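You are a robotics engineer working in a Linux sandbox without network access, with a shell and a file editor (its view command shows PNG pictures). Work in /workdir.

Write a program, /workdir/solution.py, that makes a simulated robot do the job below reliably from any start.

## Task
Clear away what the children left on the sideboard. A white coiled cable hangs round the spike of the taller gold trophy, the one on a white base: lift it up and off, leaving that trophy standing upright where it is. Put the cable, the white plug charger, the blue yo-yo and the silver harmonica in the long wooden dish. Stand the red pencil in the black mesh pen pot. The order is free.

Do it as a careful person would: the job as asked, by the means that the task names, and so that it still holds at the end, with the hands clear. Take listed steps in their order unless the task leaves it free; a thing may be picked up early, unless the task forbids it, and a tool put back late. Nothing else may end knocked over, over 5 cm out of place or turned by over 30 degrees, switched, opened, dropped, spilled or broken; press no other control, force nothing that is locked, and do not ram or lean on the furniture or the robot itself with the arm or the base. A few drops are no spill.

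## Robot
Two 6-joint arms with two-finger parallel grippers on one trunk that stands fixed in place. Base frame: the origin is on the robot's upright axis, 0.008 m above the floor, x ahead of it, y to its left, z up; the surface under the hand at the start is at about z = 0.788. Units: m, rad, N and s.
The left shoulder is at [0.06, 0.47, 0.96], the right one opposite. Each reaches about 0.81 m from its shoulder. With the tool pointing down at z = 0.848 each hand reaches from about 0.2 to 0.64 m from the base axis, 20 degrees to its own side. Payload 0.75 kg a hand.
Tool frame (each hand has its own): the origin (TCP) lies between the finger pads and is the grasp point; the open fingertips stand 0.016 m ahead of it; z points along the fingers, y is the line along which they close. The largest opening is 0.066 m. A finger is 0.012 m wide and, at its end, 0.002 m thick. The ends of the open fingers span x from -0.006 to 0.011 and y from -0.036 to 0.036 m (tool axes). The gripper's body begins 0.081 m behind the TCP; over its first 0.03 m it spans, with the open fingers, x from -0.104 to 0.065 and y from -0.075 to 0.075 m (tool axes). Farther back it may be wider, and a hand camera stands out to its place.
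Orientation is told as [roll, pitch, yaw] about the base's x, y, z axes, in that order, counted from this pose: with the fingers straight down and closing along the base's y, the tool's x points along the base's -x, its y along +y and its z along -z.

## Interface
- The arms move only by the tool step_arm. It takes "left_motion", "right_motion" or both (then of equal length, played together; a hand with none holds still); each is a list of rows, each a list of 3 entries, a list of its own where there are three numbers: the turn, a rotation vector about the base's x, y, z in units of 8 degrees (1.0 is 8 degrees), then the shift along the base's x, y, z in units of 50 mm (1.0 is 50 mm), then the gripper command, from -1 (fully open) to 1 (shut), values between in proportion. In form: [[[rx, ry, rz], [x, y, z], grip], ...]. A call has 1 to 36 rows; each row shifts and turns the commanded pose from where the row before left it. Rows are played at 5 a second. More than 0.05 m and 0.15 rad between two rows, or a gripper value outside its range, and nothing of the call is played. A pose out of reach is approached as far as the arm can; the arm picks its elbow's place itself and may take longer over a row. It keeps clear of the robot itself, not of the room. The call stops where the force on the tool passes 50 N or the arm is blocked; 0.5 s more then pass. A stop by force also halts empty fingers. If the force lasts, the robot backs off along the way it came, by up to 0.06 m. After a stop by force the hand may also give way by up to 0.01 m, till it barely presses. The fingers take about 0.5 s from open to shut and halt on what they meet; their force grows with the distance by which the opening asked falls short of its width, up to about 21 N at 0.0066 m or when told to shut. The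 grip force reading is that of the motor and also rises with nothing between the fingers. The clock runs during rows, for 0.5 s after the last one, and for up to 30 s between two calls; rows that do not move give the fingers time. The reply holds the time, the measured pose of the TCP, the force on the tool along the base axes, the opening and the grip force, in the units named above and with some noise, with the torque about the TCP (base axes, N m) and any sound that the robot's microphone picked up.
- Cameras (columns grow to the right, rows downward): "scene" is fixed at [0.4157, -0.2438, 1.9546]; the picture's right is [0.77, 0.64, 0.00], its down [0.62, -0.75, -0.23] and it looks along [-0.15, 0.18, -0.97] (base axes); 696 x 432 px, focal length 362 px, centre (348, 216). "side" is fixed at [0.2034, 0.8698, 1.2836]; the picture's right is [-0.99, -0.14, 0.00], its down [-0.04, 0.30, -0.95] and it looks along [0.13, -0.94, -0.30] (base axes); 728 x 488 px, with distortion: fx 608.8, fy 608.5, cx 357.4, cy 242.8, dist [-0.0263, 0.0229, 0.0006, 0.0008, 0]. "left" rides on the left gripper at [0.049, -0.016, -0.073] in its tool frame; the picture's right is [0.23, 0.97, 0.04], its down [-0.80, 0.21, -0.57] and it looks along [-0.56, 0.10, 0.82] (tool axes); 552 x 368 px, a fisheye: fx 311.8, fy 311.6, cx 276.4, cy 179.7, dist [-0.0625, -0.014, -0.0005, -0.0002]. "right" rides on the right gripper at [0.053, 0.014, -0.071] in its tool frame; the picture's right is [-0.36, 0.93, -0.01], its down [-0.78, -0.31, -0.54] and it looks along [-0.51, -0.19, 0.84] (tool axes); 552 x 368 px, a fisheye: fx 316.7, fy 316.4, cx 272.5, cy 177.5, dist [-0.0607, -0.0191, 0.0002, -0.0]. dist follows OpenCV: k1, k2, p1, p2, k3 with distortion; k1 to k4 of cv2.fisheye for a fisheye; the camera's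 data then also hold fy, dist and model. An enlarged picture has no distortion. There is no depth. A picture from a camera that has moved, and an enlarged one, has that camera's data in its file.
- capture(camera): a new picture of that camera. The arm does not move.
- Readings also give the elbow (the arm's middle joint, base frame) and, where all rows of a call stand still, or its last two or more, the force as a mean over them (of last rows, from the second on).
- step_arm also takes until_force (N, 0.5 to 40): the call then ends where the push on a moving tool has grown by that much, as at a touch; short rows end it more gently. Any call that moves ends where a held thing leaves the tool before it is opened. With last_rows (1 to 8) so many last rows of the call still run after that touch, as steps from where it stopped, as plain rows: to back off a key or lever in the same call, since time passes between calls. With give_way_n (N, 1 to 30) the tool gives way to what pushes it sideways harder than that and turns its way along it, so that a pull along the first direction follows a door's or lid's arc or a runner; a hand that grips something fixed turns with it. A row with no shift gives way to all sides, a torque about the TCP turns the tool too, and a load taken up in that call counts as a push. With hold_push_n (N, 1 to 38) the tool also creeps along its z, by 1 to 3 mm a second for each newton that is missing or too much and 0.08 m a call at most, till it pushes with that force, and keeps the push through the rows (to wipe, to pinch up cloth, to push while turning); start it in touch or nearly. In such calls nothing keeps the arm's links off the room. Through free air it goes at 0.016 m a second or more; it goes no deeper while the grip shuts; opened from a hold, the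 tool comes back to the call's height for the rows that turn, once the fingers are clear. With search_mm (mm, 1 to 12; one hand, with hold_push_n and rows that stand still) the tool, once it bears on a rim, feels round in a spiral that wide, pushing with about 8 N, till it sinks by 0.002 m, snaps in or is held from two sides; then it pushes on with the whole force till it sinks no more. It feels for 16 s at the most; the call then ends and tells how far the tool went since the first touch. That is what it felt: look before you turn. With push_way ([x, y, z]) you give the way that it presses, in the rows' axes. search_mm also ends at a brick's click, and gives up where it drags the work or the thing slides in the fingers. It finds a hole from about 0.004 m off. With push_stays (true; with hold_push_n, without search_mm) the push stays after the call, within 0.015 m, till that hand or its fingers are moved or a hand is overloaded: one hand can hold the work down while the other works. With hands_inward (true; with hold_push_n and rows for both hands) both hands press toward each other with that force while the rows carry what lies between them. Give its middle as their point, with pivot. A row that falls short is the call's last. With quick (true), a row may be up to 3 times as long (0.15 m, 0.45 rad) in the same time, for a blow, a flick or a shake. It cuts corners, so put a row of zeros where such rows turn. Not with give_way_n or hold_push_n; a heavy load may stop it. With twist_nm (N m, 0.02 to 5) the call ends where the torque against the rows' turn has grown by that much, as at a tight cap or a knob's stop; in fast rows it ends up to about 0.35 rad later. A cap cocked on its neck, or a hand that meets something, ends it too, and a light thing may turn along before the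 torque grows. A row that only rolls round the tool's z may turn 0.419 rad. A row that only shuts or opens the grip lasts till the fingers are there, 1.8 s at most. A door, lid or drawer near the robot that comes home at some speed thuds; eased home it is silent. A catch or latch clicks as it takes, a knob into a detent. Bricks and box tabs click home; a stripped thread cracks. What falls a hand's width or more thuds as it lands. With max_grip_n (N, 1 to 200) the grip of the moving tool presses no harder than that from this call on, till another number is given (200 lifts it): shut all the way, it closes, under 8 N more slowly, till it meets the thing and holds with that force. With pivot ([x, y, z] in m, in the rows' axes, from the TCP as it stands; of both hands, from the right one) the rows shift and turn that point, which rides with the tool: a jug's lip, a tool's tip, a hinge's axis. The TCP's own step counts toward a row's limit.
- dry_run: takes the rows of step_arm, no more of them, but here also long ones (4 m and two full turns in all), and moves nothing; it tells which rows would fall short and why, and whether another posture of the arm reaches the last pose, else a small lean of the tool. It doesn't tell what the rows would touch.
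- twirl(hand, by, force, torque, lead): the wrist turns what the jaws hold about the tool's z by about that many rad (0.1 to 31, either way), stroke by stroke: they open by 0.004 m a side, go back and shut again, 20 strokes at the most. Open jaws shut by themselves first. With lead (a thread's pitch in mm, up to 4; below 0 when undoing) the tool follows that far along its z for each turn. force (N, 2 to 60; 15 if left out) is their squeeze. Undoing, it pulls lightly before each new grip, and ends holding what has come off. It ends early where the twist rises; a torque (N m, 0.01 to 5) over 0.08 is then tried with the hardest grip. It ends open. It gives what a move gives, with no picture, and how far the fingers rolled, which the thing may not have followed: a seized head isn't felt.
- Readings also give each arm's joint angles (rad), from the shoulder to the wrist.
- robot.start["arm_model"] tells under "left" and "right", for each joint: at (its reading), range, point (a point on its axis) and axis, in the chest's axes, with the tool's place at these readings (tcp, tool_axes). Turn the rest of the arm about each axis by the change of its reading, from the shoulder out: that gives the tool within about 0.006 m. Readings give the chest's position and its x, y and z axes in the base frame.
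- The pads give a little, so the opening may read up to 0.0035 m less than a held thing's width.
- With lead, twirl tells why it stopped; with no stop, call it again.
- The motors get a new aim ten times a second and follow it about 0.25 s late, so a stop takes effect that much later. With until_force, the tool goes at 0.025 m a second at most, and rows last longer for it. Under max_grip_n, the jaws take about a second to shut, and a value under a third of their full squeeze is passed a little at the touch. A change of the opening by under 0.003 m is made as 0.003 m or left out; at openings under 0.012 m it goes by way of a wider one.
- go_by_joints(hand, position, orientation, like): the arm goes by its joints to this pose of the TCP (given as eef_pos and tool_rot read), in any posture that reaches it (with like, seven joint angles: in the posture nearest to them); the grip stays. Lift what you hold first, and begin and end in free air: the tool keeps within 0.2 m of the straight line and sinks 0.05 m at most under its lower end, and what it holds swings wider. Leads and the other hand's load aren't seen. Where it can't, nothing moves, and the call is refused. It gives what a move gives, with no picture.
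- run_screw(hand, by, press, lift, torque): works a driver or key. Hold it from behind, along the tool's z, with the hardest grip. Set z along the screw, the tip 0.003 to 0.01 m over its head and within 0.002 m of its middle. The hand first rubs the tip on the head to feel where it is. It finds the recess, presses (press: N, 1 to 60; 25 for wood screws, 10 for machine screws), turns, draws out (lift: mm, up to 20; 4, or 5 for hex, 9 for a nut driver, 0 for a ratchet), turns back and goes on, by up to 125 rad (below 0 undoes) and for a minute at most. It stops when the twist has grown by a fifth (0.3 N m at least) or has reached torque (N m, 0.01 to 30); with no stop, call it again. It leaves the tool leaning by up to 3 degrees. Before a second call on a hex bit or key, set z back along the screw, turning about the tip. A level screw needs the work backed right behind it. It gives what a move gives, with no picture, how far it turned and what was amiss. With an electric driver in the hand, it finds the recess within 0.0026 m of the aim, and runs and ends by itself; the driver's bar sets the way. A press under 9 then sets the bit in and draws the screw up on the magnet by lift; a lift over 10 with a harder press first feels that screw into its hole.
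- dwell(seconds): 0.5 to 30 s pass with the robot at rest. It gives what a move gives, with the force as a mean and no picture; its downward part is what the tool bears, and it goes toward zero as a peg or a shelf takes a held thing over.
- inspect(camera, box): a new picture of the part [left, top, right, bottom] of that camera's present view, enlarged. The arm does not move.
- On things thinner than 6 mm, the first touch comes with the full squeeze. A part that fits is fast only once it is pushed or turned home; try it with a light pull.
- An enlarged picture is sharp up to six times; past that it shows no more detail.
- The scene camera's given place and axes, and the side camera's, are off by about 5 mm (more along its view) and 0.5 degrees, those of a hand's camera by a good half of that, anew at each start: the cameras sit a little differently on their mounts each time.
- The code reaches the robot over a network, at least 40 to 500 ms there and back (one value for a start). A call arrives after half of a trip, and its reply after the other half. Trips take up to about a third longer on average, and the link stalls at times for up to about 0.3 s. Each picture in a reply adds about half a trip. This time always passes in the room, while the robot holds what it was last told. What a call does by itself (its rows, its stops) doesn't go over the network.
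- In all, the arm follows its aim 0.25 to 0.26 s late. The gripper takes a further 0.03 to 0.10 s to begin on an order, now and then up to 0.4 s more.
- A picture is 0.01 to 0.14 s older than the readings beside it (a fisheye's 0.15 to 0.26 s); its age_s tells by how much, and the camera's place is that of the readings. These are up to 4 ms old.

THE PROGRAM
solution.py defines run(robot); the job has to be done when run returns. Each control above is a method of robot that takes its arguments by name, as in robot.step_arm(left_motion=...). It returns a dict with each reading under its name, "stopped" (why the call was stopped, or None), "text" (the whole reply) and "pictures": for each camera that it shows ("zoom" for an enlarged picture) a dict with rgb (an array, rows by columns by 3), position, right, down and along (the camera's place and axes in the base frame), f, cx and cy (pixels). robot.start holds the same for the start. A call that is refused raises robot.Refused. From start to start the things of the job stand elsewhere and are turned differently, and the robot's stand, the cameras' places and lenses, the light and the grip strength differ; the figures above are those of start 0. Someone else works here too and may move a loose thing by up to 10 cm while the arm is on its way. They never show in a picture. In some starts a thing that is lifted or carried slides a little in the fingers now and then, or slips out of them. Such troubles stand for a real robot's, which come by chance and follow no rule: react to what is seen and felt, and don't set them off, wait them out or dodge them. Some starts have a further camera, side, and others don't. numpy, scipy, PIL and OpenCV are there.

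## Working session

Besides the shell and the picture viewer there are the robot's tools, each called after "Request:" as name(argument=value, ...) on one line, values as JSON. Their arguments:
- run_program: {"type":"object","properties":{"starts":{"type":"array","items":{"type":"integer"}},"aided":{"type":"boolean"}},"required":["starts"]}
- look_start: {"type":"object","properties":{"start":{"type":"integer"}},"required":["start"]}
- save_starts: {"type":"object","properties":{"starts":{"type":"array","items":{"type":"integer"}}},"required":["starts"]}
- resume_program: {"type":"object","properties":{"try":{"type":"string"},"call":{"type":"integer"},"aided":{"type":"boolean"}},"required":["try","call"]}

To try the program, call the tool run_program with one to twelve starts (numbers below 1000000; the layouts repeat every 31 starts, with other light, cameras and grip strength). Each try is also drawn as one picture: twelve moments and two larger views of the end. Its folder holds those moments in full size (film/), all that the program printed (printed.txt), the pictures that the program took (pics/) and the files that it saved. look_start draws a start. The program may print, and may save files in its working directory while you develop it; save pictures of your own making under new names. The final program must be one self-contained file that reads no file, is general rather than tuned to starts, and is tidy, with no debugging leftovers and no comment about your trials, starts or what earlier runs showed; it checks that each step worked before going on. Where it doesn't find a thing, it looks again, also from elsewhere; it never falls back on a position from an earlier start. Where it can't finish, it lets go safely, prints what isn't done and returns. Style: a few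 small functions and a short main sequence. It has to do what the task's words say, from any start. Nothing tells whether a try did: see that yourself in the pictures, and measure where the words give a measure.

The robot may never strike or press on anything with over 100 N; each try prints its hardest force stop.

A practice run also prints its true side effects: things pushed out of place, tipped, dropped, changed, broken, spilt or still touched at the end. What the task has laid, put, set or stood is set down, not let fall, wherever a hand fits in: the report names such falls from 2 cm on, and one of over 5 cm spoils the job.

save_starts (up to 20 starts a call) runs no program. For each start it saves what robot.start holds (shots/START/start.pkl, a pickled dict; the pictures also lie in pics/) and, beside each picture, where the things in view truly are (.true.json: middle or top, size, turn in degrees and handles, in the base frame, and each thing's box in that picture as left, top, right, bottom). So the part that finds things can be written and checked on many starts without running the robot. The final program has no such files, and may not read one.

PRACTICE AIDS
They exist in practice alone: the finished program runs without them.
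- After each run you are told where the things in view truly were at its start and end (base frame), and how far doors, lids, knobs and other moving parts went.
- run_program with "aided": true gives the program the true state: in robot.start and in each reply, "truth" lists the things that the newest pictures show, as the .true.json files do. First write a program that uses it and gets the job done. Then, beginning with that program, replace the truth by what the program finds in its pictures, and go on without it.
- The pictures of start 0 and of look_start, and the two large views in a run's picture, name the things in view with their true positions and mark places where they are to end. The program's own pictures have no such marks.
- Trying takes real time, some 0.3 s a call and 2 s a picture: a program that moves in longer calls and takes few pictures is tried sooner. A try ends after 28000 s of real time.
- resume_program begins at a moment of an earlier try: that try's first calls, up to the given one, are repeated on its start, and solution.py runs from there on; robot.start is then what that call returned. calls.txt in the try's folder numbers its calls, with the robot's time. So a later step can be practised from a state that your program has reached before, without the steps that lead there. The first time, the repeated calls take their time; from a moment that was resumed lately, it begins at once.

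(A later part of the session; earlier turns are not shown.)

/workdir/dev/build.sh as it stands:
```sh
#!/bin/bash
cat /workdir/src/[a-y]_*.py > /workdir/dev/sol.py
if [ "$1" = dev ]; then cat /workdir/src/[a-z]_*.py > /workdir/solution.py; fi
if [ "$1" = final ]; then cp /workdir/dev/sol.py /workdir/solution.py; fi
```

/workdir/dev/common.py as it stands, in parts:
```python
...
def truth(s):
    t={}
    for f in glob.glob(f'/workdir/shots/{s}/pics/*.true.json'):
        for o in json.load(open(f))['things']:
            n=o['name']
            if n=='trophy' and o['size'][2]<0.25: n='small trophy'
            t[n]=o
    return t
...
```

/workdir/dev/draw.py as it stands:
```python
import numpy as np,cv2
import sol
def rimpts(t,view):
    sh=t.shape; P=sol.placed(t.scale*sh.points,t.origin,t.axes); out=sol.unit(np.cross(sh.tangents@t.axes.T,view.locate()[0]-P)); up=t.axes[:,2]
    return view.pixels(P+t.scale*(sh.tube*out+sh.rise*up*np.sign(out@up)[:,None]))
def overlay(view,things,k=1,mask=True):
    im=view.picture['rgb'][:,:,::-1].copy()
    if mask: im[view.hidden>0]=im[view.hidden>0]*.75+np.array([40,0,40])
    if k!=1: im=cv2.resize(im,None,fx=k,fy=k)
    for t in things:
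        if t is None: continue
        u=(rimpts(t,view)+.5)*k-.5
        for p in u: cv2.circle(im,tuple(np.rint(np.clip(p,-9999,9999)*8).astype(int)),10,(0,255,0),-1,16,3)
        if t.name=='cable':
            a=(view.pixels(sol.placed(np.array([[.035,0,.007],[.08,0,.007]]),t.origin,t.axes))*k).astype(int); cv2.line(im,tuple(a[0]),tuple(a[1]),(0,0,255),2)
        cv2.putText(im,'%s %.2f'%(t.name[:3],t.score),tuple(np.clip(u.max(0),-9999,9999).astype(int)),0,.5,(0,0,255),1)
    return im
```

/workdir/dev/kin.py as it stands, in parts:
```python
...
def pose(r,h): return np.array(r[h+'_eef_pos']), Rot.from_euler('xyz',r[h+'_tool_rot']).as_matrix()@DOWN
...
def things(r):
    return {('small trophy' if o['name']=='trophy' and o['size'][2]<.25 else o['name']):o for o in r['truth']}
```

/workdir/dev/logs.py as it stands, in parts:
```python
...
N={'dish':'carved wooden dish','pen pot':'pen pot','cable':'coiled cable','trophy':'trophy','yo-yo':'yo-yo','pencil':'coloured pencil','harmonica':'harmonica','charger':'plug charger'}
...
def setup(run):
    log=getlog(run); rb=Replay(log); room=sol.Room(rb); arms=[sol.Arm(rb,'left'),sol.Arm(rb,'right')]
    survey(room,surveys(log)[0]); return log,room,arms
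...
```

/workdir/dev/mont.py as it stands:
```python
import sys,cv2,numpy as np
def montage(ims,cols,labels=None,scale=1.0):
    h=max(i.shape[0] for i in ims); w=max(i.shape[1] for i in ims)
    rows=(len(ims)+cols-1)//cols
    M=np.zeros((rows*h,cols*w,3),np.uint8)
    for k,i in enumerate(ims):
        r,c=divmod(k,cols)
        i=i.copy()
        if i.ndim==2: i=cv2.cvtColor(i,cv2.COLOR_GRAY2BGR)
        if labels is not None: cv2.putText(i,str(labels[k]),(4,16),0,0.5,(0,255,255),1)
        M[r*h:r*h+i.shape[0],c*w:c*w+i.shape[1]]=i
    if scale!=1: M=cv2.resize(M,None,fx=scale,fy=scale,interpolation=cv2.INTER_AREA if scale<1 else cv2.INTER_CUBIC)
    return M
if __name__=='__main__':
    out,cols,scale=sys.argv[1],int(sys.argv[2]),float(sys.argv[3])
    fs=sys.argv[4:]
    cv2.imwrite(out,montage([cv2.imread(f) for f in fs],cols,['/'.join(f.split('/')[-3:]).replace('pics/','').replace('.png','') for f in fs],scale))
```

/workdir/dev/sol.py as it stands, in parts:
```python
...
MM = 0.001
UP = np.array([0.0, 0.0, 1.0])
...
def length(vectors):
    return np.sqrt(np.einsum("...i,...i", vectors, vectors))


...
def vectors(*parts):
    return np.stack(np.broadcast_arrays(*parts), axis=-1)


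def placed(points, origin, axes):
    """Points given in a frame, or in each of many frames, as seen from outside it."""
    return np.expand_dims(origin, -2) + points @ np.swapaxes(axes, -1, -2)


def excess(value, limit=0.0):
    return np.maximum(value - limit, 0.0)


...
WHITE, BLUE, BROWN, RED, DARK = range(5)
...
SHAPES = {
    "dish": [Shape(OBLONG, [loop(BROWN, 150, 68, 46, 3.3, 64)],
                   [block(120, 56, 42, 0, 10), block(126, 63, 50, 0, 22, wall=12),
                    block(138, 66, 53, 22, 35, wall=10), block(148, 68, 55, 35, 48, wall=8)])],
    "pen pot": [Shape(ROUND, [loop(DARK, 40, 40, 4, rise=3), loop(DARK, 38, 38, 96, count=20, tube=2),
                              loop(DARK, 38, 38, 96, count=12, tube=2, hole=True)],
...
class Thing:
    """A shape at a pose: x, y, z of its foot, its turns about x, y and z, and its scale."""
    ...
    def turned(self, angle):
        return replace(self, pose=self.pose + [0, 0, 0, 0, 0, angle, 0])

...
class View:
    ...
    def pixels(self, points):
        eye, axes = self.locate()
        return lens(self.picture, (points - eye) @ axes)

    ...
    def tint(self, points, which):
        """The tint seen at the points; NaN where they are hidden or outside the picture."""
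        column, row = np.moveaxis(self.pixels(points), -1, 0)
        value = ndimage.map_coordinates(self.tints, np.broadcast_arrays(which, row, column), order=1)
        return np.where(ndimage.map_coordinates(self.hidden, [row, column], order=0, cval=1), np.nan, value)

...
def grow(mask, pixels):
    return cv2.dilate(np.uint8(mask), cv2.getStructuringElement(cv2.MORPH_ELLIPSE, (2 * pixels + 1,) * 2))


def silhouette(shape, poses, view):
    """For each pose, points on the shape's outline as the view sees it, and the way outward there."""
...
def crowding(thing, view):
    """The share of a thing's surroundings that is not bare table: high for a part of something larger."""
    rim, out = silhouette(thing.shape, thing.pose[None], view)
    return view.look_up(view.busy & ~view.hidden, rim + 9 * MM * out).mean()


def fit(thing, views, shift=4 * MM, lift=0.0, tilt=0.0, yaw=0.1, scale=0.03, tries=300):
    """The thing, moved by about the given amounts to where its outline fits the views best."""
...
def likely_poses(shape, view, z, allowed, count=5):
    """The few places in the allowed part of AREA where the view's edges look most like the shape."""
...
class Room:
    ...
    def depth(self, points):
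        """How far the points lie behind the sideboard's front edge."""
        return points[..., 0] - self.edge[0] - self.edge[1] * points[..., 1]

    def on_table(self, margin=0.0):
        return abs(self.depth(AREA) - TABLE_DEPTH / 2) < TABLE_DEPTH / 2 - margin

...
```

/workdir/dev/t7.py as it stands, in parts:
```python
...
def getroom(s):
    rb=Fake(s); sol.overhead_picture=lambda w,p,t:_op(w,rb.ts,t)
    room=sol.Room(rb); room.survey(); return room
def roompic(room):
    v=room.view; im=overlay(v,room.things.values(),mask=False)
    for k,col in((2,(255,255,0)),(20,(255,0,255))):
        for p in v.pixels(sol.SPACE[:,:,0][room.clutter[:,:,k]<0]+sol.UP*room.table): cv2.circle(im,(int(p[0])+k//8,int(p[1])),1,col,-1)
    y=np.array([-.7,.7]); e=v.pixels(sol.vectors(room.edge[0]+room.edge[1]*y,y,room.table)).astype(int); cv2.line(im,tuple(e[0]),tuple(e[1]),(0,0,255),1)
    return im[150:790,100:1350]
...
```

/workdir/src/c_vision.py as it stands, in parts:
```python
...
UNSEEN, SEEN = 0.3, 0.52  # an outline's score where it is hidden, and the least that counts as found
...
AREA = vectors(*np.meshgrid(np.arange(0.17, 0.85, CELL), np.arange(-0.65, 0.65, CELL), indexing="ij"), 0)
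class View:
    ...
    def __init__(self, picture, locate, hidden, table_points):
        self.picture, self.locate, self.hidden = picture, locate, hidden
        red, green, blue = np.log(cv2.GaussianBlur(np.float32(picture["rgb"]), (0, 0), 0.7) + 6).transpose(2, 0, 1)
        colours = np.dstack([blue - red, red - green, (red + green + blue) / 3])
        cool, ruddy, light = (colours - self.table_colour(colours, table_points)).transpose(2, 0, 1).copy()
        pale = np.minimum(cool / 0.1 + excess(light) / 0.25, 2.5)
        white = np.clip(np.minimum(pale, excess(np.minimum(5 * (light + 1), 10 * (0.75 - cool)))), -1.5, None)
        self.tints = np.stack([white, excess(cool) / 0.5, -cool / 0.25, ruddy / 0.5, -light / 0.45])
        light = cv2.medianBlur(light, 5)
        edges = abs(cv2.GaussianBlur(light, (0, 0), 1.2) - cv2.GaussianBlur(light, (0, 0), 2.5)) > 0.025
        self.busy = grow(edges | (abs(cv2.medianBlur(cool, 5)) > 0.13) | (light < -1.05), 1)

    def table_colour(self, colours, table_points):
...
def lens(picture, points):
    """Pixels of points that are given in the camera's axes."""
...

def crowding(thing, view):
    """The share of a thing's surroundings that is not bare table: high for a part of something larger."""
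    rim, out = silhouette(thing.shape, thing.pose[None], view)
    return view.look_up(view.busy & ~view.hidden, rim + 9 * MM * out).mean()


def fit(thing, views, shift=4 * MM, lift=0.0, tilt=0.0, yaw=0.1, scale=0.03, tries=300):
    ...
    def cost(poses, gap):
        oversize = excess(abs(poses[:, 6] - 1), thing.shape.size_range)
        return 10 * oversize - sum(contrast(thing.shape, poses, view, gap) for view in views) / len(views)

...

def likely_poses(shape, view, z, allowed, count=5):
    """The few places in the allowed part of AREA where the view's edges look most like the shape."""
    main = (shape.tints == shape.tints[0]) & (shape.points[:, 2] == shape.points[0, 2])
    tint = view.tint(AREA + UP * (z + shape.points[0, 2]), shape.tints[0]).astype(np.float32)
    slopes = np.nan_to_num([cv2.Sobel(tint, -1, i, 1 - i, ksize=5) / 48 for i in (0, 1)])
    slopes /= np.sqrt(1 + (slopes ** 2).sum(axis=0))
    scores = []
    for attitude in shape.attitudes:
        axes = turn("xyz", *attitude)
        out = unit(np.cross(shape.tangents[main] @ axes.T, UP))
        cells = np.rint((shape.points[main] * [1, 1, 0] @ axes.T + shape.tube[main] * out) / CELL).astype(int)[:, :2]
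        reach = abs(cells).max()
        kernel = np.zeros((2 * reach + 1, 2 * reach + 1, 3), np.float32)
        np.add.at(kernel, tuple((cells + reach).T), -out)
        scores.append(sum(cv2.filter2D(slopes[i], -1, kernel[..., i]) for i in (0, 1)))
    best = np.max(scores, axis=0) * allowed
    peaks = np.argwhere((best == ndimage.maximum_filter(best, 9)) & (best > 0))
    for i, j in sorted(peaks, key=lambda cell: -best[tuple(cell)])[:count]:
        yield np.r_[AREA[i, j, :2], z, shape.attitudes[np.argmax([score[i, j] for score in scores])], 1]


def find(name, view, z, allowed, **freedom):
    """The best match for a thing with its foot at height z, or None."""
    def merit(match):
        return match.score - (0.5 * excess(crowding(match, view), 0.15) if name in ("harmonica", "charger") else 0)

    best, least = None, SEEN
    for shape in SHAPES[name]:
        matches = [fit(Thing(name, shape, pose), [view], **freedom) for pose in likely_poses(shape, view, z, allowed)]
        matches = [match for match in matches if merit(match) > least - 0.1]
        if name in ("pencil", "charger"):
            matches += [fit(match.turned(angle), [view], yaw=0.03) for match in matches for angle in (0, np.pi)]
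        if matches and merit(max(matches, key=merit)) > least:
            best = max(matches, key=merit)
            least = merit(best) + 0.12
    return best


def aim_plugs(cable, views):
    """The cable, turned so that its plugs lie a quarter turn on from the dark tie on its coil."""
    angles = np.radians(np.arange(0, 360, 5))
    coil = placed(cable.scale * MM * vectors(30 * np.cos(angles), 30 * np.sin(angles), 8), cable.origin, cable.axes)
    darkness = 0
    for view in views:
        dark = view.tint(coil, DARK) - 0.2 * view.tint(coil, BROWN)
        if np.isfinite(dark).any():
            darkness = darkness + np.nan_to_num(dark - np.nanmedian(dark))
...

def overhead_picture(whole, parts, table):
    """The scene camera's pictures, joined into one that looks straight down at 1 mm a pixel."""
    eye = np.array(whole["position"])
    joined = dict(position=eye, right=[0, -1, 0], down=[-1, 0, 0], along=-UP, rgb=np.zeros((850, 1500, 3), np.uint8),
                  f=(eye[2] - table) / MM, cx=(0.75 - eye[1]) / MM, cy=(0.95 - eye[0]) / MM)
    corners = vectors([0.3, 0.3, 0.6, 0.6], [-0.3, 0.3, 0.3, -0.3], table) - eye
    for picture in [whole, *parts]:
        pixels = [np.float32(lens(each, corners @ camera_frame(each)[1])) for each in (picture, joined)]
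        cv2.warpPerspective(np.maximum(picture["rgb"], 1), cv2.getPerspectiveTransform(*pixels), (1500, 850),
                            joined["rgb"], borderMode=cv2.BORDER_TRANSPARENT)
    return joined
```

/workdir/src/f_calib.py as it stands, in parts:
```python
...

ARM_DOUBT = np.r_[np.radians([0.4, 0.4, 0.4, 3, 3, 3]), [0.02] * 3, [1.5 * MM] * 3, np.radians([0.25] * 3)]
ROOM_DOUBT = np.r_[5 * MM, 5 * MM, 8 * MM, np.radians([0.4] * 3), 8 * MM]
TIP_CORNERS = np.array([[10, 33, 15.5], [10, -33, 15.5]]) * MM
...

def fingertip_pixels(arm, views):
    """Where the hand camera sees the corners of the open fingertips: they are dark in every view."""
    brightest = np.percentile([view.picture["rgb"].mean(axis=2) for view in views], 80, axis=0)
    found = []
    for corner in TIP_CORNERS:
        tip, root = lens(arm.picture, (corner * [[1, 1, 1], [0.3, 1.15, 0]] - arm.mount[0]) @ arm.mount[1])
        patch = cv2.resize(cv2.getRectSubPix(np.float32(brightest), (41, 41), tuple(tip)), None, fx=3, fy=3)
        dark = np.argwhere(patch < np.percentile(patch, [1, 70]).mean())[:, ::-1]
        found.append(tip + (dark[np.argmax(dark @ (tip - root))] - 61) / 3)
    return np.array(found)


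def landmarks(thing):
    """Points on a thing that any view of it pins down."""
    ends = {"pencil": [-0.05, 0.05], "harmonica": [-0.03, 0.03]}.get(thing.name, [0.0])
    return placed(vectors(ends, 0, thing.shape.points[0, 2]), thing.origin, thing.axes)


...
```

View /workdir/view/m1.png

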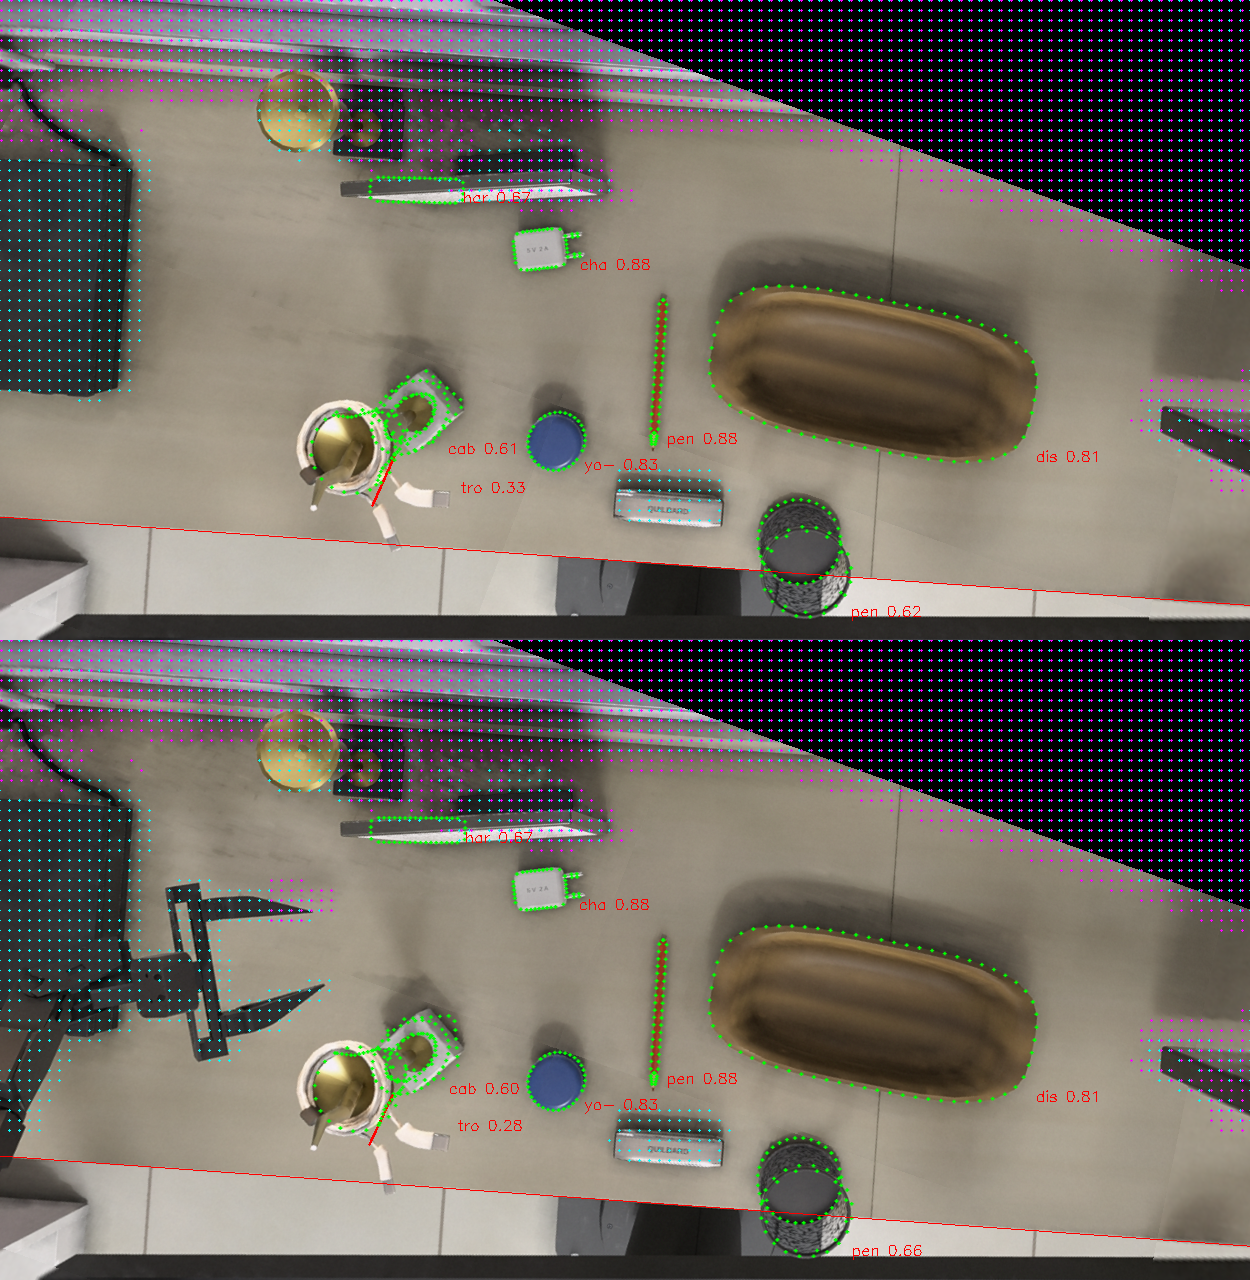

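```bash
cd /workdir/dev; cat > t10.py <<'EOF'
from logs import *
log,room,arms=setup('007_start3'); v=room.view; v.hidden=sol.grow(v.picture['rgb'].max(2)==0,5)
np.set_printoptions(precision=3)
for sh in sol.SHAPES['harmonica']:
  for p in sol.likely_poses(sh,v,room.table,room.on_table(.005),10):
    t=sol.fit(sol.Thing('harmonica',sh,p),[v]); print(p[[0,1,5]],t.pose[[0,1,5,6]],'%.2f %.2f'%(t.score,sol.crowding(t,v)))
a=np.clip(v.tints[0]*60+100,0,255).astype(np.uint8)[450:790,350:1000]
cv2.imwrite('../view/m1.png',montage([a,v.picture['rgb'][450:790,350:1000,::-1]],1,None,1.8))
EOF
python t10.py
```

```text
[0.61  0.232 1.571] [0.61  0.229 1.548 0.929] 0.67 0.00
[ 0.295 -0.018  1.396] [ 0.295 -0.019  1.481  1.041] 0.74 0.40
[ 0.408 -0.553  1.571] [ 0.408 -0.55   1.5    1.046] 0.55 0.33
[0.615 0.127 1.571] [0.615 0.13  1.614 1.079] 0.60 0.47
[0.388 0.295 1.745] [0.387 0.294 1.671 1.009] 0.40 0.03
[0.315 0.262 1.396] [0.316 0.259 1.429 0.936] 0.35 0.00
[0.363 0.235 2.269] [0.363 0.238 2.271 1.028] 0.38 0.00
[0.625 0.587 1.571] [0.625 0.584 1.531 0.942] 0.42 0.65
[0.368 0.332 2.443] [0.371 0.331 2.529 0.913] 0.39 0.00
[0.628 0.612 1.571] [0.626 0.61  1.505 0.945] 0.41 0.60
[0.61  0.252 1.571] [0.61  0.25  1.523 0.964] 0.65 0.00
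[0.608 0.13  1.571] [0.611 0.125 1.629 0.911] 0.47 0.50
[0.605 0.162 1.571] [0.61  0.167 1.608 1.043] 0.47 0.35
[ 0.293 -0.015  1.396] [ 0.294 -0.019  1.487  1.004] 0.70 0.45
[0.313 0.262 1.396] [0.317 0.266 1.44  0.961] 0.38 0.03
[0.628 0.587 1.571] [0.627 0.595 1.512 0.969] 0.46 0.57
[0.393 0.295 1.92 ] [0.394 0.296 1.913 0.949] 0.39 0.00
[0.63  0.635 1.571] [0.629 0.631 1.522 1.006] 0.42 0.55
[0.31  0.247 1.396] [0.315 0.256 1.432 0.95 ] 0.34 0.03
[0.36  0.235 2.269] [0.362 0.234 2.264 0.915] 0.46 0.00
```

View /workdir/view/m1.png

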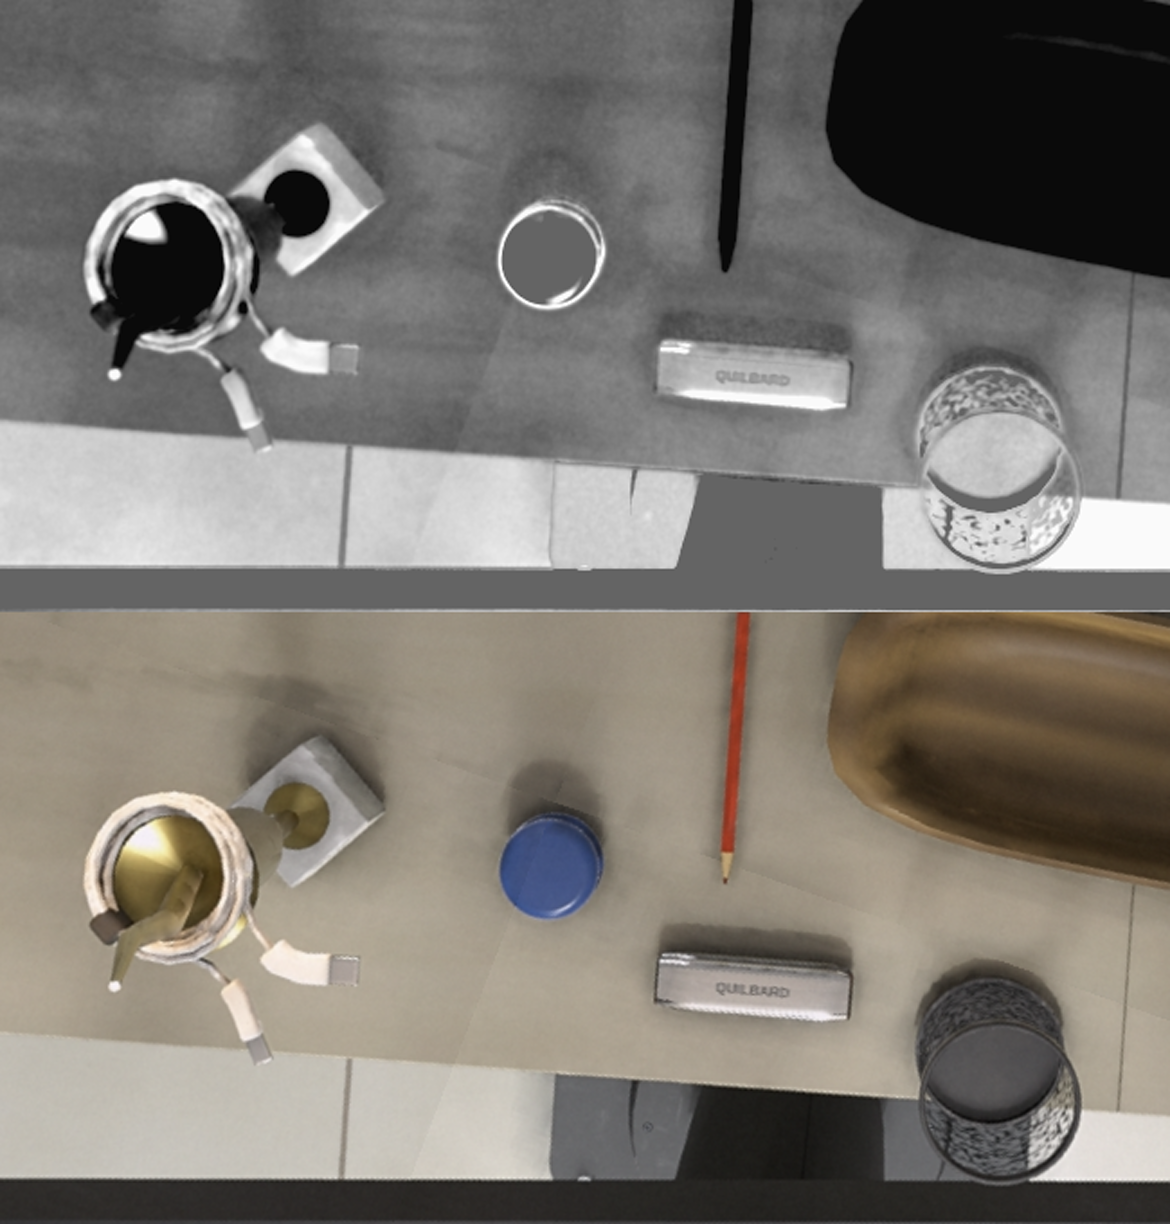

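```bash
cd /workdir/dev; cat > t10.py <<'EOF'
from t7 import *
import logs
np.set_printoptions(precision=3)
def feats(t,v):
    rim,out=sol.silhouette(t.shape,t.pose[None],v); g=.004
    i,o=v.tint(np.stack([rim-g*out,rim+g*out]),t.shape.tints); c=np.tanh(i-o)[0][:40 if t.name=='harmonica' else 32]
    o2=v.tint(rim+.010*out,0)[0][:len(c)]
    return np.nanpercentile(c,12),np.nanmean(o2>0.6)
rooms=[(s,truth(s),lambda s=s:getroom(s)) for s in S]+[(s,truth(s),lambda s=s:logs.setup(f'007_start{s}')[1]) for s in(0,3,9,13)]
op=sol.overhead_picture; of=sol.find
for s,T,g in rooms:
    sol.overhead_picture=op; L=[]
    def find(name,view,z,allowed,**k):
        if name in('harmonica','charger'):
            for j,sh in enumerate(sol.SHAPES[name]):
                for p in sol.likely_poses(sh,view,z,allowed):
                    t=sol.fit(sol.Thing(name,sh,p),[view]); ok=np.linalg.norm(t.pose[:2]-T[N[name]]['centre'][:2])<.03
                    if t.score>.55 and not(ok and j): L.append('%s%d%s %.2f c%.2f p%.2f o%.2f'%(name[0],j,'*' if ok else '',t.score,sol.crowding(t,view),*feats(t,view)))
        return of(name,view,z,allowed,**k)
    sol.find=find; room=g()
    print(s,' '.join('%s d%.2f y%.2f'%(n[:4],room.depth(np.array(T[n]['centre'])),T[n]['centre'][1]) for n in('framed certificate','small trophy','trophy','plug charger','carved wooden dish') if n in T)); print('    ',' | '.join(L))
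EOF
python t10.py
```

```text
0 fram d0.42 y0.12 trop d0.18 y0.29 plug d0.16 y0.14 carv d0.24 y-0.26
     h0* 0.92 c0.15 p0.95 o0.00 | c0* 0.70 c0.05 p0.88 o0.06
1 trop d0.20 y0.44 plug d0.14 y0.24 carv d0.32 y-0.13
     h0* 0.94 c0.03 p0.93 o0.00 | h0 0.57 c0.78 p0.00 o0.07 | h0 0.57 c0.85 p0.00 o0.10 | h1 0.59 c0.78 p0.00 o0.12 | c0* 0.88 c0.15 p0.59 o0.06 | c1 0.57 c0.95 p0.00 o0.16 | c1 0.60 c0.45 p0.00 o0.28 | c1 0.60 c0.39 p0.00 o0.50
2 trop d0.26 y0.22 plug d0.14 y-0.01 carv d0.30 y-0.20
     h0* 0.91 c0.05 p0.78 o0.15 | c0* 0.76 c0.12 p0.93 o0.09
3 fram d0.38 y0.14 smal d0.41 y0.28 trop d0.14 y0.23 plug d0.31 y0.10 carv d0.21 y-0.21
     h0* 0.76 c0.40 p0.64 o0.10 | h0 0.63 c0.17 p0.34 o0.10 | h0 0.55 c0.28 p0.36 o0.00 | h0 0.59 c0.53 p-0.01 o0.40 | h0 0.55 c0.45 p-0.05 o0.38 | h1 0.66 c0.07 p0.45 o0.05 | c0* 0.68 c0.12 p0.87 o0.06 | c1 0.57 c0.21 p0.00 o0.22 | c1 0.55 c0.34 p-0.02 o0.25 | c1 0.59 c0.63 p0.10 o0.41
6 trop d0.28 y0.38 plug d0.29 y0.11 carv d0.34 y-0.10
     h0* 0.98 c0.15 p0.97 o0.00 | h1 0.55 c0.55 p0.00 o0.80 | c0* 0.93 c0.07 p0.86 o0.06
8 fram d0.41 y0.15 trop d0.15 y0.16 plug d0.26 y0.08 carv d0.31 y-0.11
     h0* 0.92 c0.03 p0.87 o0.00 | h0 0.56 c0.15 p0.00 o0.10 | h1 0.59 c0.07 p0.00 o0.05 | h1 0.58 c0.07 p0.39 o0.07 | h1 0.58 c0.07 p0.39 o0.07 | c0* 0.73 c0.17 p0.96 o0.06
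9 trop d0.31 y0.29 plug d0.31 y0.10 carv d0.33 y-0.24
     h0* 0.93 c0.10 p0.94 o0.00 | c0* 0.75 c0.35 p0.95 o0.03
11 trop d0.22 y0.28 plug d0.15 y0.22 carv d0.34 y-0.11
     h0* 0.70 c0.07 p0.55 o0.00 | h0 0.73 c0.07 p0.96 o0.00 | h1 0.79 c0.10 p0.93 o0.00 | c0* 0.91 c0.10 p0.91 o0.06 | c1 0.68 c0.32 p0.66 o0.12
13 trop d0.15 y0.19 plug d0.32 y-0.01 carv d0.37 y-0.29
     h0* 0.67 c0.17 p0.54 o0.12 | c0* 0.72 c0.07 p0.88 o0.00
14 trop d0.27 y0.36 plug d0.20 y0.06 carv d0.35 y-0.22
     h0* 0.97 c0.20 p0.96 o0.00 | h0 0.66 c0.47 p0.12 o0.05 | c0* 0.88 c0.33 p0.89 o0.06 | c1 0.56 c0.53 p0.03 o0.06
18 trop d0.22 y0.11 plug d0.12 y0.09 carv d0.34 y-0.24
     h0* 0.82 c0.50 p0.29 o0.00 | c0* 0.89 c0.20 p0.91 o0.03
28 trop d0.29 y0.09 plug d0.17 y0.12 carv d0.29 y-0.14
     h0* 0.87 c0.42 p0.48 o0.10 | c0* 0.73 c0.10 p0.85 o0.03
0 fram d0.42 y0.12 trop d0.18 y0.29 plug d0.16 y0.14 carv d0.24 y-0.26
     h0* 0.92 c0.12 p0.94 o0.00 | c0* 0.72 c0.10 p0.93 o0.03
3 fram d0.38 y0.14 smal d0.41 y0.28 trop d0.14 y0.23 plug d0.31 y0.10 carv d0.21 y-0.21
     h0 0.67 c0.20 p0.41 o0.12 | h0* 0.74 c0.40 p0.61 o0.10 | h0 0.60 c0.57 p0.00 o0.47 | h1 0.65 c0.05 p0.43 o0.05 | c0* 0.69 c0.12 p0.87 o0.06 | c1 0.57 c0.24 p0.49 o0.31 | c1 0.56 c0.29 p0.09 o0.12 | c1 0.63 c0.08 p0.43 o0.12
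9 trop d0.31 y0.29 plug d0.31 y0.10 carv d0.33 y-0.24
     h0* 0.93 c0.07 p0.94 o0.00 | c0* 0.77 c0.38 p0.94 o0.03
13 trop d0.15 y0.19 plug d0.32 y-0.01 carv d0.37 y-0.29
     h0* 0.65 c0.20 p0.60 o0.12 | c0* 0.72 c0.30 p0.93 o0.00
```

```bash
cd /workdir/dev; cat > t10.py <<'EOF'
from t7 import *
ims=[];cs=[]
for s in S:
    room=getroom(s); v=room.view; T=truth(s); t=room.things['harmonica']; c=v.pixels(np.array(T['harmonica']['centre'])).astype(int)
    print(s,np.round(t.scale,2),T['harmonica']['size'],np.round(t.pose[:2]-T['harmonica']['centre'][:2],3).tolist())
    v.hidden[:]=0
    a=overlay(v,[t],2)[2*c[1]-140:2*c[1]+140,2*c[0]-140:2*c[0]+140]; ims.append(a)
    c=v.pixels(np.array([room.edge[0]+.38,.17,room.table])).astype(int); cs.append(v.picture['rgb'][max(c[1]-150,0):c[1]+90,c[0]-280:c[0]+280,::-1])
cv2.imwrite('../view/m1.png',np.vstack([montage(ims,6,S),montage(cs,3,S)]))
EOF
python t10.py
```

```text
0 0.96 [0.1, 0.028, 0.022] [0.005, -0.002]
1 1.01 [0.105, 0.029, 0.02] [0.007, -0.002]
2 1.04 [0.106, 0.029, 0.021] [0.008, 0.003]
3 1.04 [0.108, 0.03, 0.02] [-0.002, -0.008]
6 0.95 [0.097, 0.027, 0.021] [0.001, 0.005]
8 0.98 [0.102, 0.028, 0.021] [0.006, -0.007]
9 1.0 [0.104, 0.029, 0.02] [0.005, -0.002]
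11 1.02 [0.104, 0.029, 0.021] [0.006, -0.011]
13 0.98 [0.11, 0.03, 0.02] [-0.013, 0.009]
14 0.93 [0.096, 0.026, 0.021] [0.003, 0.004]
18 1.05 [0.11, 0.03, 0.02] [0.005, 0.003]
28 0.97 [0.1, 0.027, 0.022] [-0.003, 0.003]
```

View /workdir/view/m1.png

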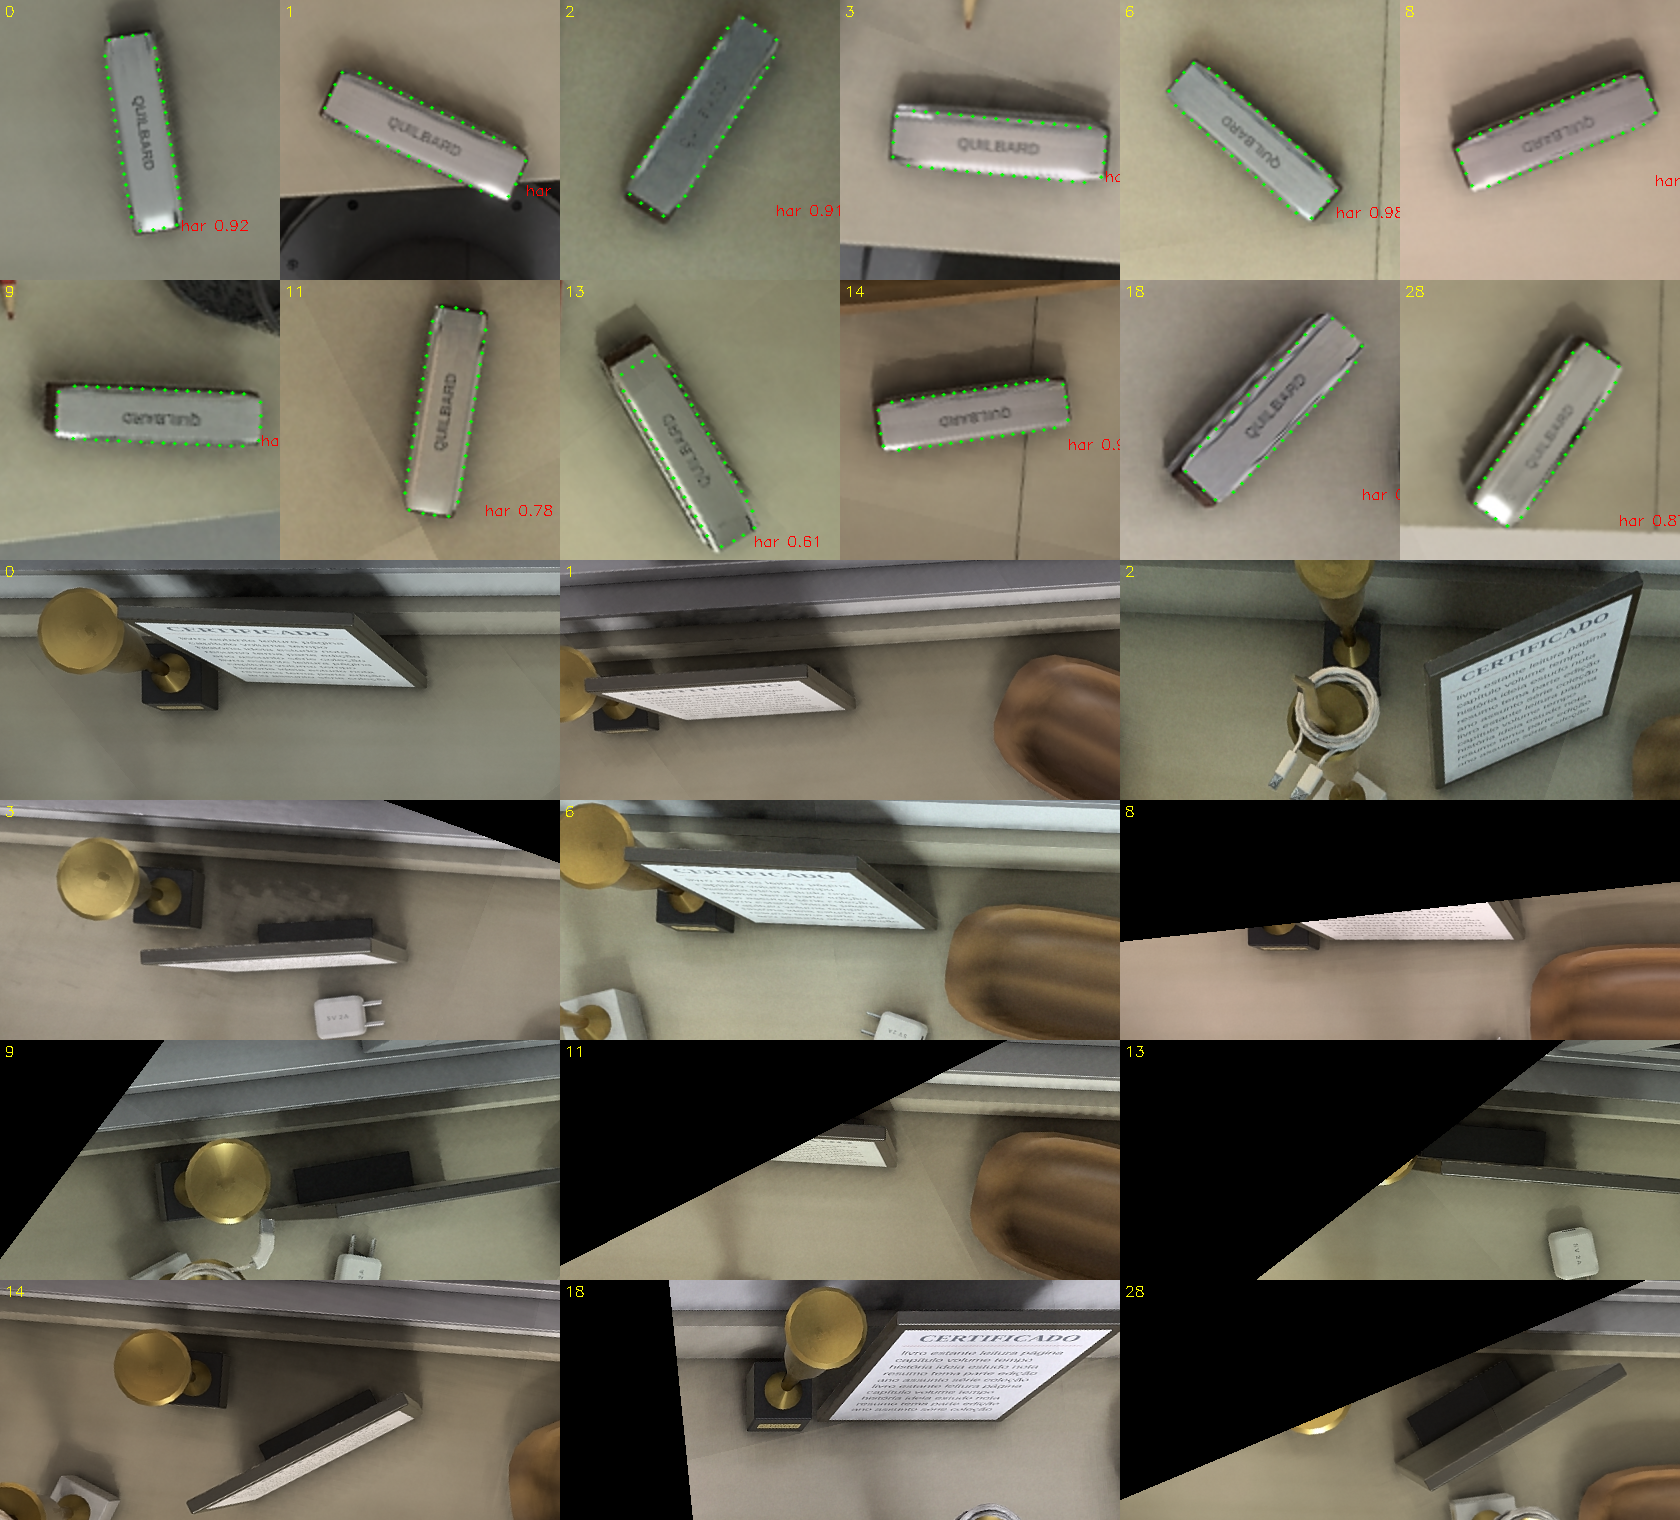

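```bash
cd /workdir; cat > dev/sub.py <<'EOF'
def sub(f,a,b):
    f='/workdir/src/'+f; s=open(f).read(); assert s.count(a)==1,(f,s.count(a),a); open(f,'w').write(s.replace(a,b))
def between(f,a,z,b):
    f='/workdir/src/'+f; s=open(f).read(); i=s.index(a); j=s.index(z,i+1) if z else len(s); open(f,'w').write(s[:i]+b+s[j:])
EOF
cd dev; python - <<'EOF'
from sub import *
sub('c_vision.py','''        edges = abs(cv2.GaussianBlur(light, (0, 0), 1.2) - cv2.GaussianBlur(light, (0, 0), 2.5)) > 0.025
        self.busy = grow(edges | (abs(cv2.medianBlur(cool, 5)) > 0.13) | (light < -1.05), 1)
''','''        edges = cv2.GaussianBlur(light, (0, 0), 2.5) - cv2.GaussianBlur(light, (0, 0), 1.2) > 0.04
        self.busy = grow(edges, 4) | grow((abs(cv2.medianBlur(cool, 5)) > 0.13) | (light < -1.05), 1)
''')
between('c_vision.py','def crowding','def fit','''def merit(thing, view):
    """A match's score; less for a pale thing that is dark in parts or runs on into something larger."""
    if thing.name not in ("harmonica", "charger"):
        return thing.score
    rim, out = silhouette(thing.shape, thing.pose[None], view)
    dark = np.nan_to_num(view.tint(rim - 5 * MM * out, DARK) - 0.6).clip(0, 1)
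    return thing.score - 0.4 * dark.mean() - 0.4 * (view.tint(rim + 10 * MM * out, WHITE) > 0.6).mean()


''')
sub('c_vision.py','''        oversize = excess(abs(poses[:, 6] - 1), thing.shape.size_range)
        return 10 * oversize - sum''','''        misshapen = excess(abs(poses[:, 6] - 1), thing.shape.size_range) + excess(length(poses[:, 3:5]), 0.75)
        return 10 * misshapen - sum''')
between('c_vision.py','def find(','def overhead_picture','''def find(name, view, z, allowed, **freedom):
    """The best match for a thing with its foot at height z, or None."""
    best, least = None, SEEN
    for shape in SHAPES[name]:
        matches = [fit(Thing(name, shape, pose), [view], **freedom) for pose in likely_poses(shape, view, z, allowed)]
        if name in ("pencil", "charger"):
            matches += [fit(match.turned(angle), [view], yaw=0.03)
                        for match in matches for angle in (0, np.pi) if match.score > least - 0.1]
        for match in matches:
            if merit(match, view) > least:
                best, least = match, merit(match, view)
        least += 0.12 if best else 0.05
    return best


def aim_plugs(cable, views):
    """The cable, turned so that its plugs lie where all views show white beside the coil."""
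    angles, radii, heights = np.meshgrid(np.radians(np.arange(0, 360, 4)), np.arange(44, 68, 3), [7, 0, -7, -14])
    points = placed(cable.scale * MM * vectors(radii * np.cos(angles), radii * np.sin(angles), heights), cable.origin, cable.axes)
    white = np.nan_to_num([view.tint(points, WHITE) - view.tint(points, DARK) for view in views], nan=1).clip(0.2, 3)
    share = np.exp(np.log(white).mean(axis=0)).max(axis=2).mean(axis=0)
    return cable.turned(angles[0, ndimage.gaussian_filter1d(share ** 2, 6, mode="wrap").argmax(), 0])


''')
between('c_vision.py','def likely_poses','    slopes = np','''def likely_poses(shape, view, z, allowed):
    """The few places in the allowed part of AREA where the view's edges look most like the shape."""
    main = (shape.tints == shape.tints[0]) & (shape.points[:, 2] == shape.points[0, 2])
    left, top, width, height = cv2.boundingRect(cv2.dilate(np.uint8(allowed), np.ones((61, 61))))
    part = np.s_[top:top + height + 2, left:left + width + 2]
    area, allowed, count = AREA[part], allowed[part], 6 if allowed.mean() > 0.03 else 2
    tint = view.tint(area + UP * (z + shape.points[0, 2]), shape.tints[0]).astype(np.float32)
''')
sub('c_vision.py','np.r_[AREA[i, j, :2], z,','np.r_[area[i, j, :2], z,')
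between('f_calib.py','def fingertip_pixels','def landmarks','''def fingertip_pixels(arm, views):
    """Where the hand camera sees the corners of the open fingertips: they are dark in every view."""
    brightest = np.percentile([picture["rgb"].max(axis=2) for picture in [arm.picture, *(view.picture for view in views)]], 80, axis=0)
    found = []
    for corner in TIP_CORNERS:
        tip, root = lens(arm.picture, (corner * [[1, 1, 1], [0.3, 1.15, 0]] - arm.mount[0]) @ arm.mount[1])
        patch = cv2.resize(cv2.getRectSubPix(np.float32(brightest), (61, 61), tuple(tip)), None, fx=3, fy=3)
        labels, _ = ndimage.label(patch <= np.percentile(patch, [2, 70]) @ [0.6, 0.4])
        finger = np.argwhere(labels == np.bincount(labels[labels > 0]).argmax())[:, ::-1]
        found.append(tip + (finger[np.argmax(finger @ (tip - root))] - 91) / 3)
    return np.array(found)


''')
sub('f_calib.py','[1.5 * MM] * 3, np.radians([0.25] * 3)]','[2.5 * MM] * 3, np.radians([0.25] * 3)]')
EOF
./build.sh; cat > t10.py <<'EOF'
from t7 import *
ims=[]
for s in S:
    t0=time.time(); T=truth(s); room=getroom(s); line=''
    for n in N:
        t=room.things.get(n)
        if t is None: line+=f' | {n} NONE'; continue
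        line+=' |%s%s %.2f %3.0f'%(n[:3],'' if t.shape is sol.SHAPES[n][0] else '*',t.score,np.linalg.norm(t.pose[:2]-T[N[n]]['centre'][:2])*1e3)
    print(s,line,'%.1fs'%(time.time()-t0))
    ims.append(roompic(room))
cv2.imwrite('../view/m1.png',montage(ims,3,S,.53))
EOF
python t10.py
```

```text
0  |dis 0.89   5 |pen 0.57   7 |cab 0.89  16 |tro 0.51   6 |yo- 0.92   5 |pen 0.90  15 |har 0.92   6 |cha 0.85  11 5.1s
1  |dis 0.79   3 |pen 0.63   3 |cab 0.85  23 |tro 0.58   6 |yo- 0.88   4 |pen 0.89  13 |har 0.94   7 |cha 0.88  13 5.6s
2  |dis 0.73   8 |pen 0.78   8 |cab 0.90  22 |tro 0.51   9 |yo- 0.95   8 |pen 0.93  18 |har 0.91   8 |cha 0.93  14 5.3s
3  |dis 0.81   8 |pen 0.59   9 |cab 0.58  12 |tro 0.41   8 |yo- 0.83   9 |pen 0.87  10 |har 0.76   8 |cha 0.87   4 5.2s
6  |dis 0.85   6 |pen 0.67   1 |cab 0.88  27 |tro 0.60  15 |yo- 0.95   9 |pen 0.90  13 |har 0.98   5 |cha 0.93   2 5.3s
8  |dis 0.82   8 |pen 0.65   9 |cab 0.89  12 |tro 0.45   6 |yo- 0.86   8 |pen 0.80  14 |har 0.92   9 |cha 0.93   3 5.3s
9  |dis 0.74   5 |pen 0.69   6 |cab 0.80   9 |tro 0.31   4 |yo- 0.90   5 |pen 0.87  14 |har 0.93   5 |cha 0.86   5 5.2s
11  |dis 0.77  13 |pen 0.75  14 |cab 0.68  35 |tro 0.34   7 |yo- 0.86  15 |pen 0.92  20 |har 0.78  13 |cha 0.91  24 5.4s
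13  |dis 0.79  16 |pen 0.80  17 |cab 0.66  24 |tro 0.48  20 |yo- 0.66  13 |pen 0.88   9 |har 0.67  17 |cha 0.81  10 5.5s
14  |dis 0.83   6 |pen 0.63   5 |cab 0.64  22 |tro 0.58   6 |yo- 0.91   4 |pen 0.92  13 |har 0.97   5 |cha 0.88   6 5.5s
18  |dis 0.84   6 |pen 0.71   8 |cab 0.85  16 |tro 0.37   1 |yo- 0.94   2 |pen 0.90  12 |har 0.83   6 |cha 0.89  11 4.7s
28  |dis 0.78   3 |pen 0.76   4 |cab 0.78  12 |tro 0.30   4 |yo- 0.88   4 |pen 0.69   4 |har 0.87   4 |cha 0.89   9 5.0s
```

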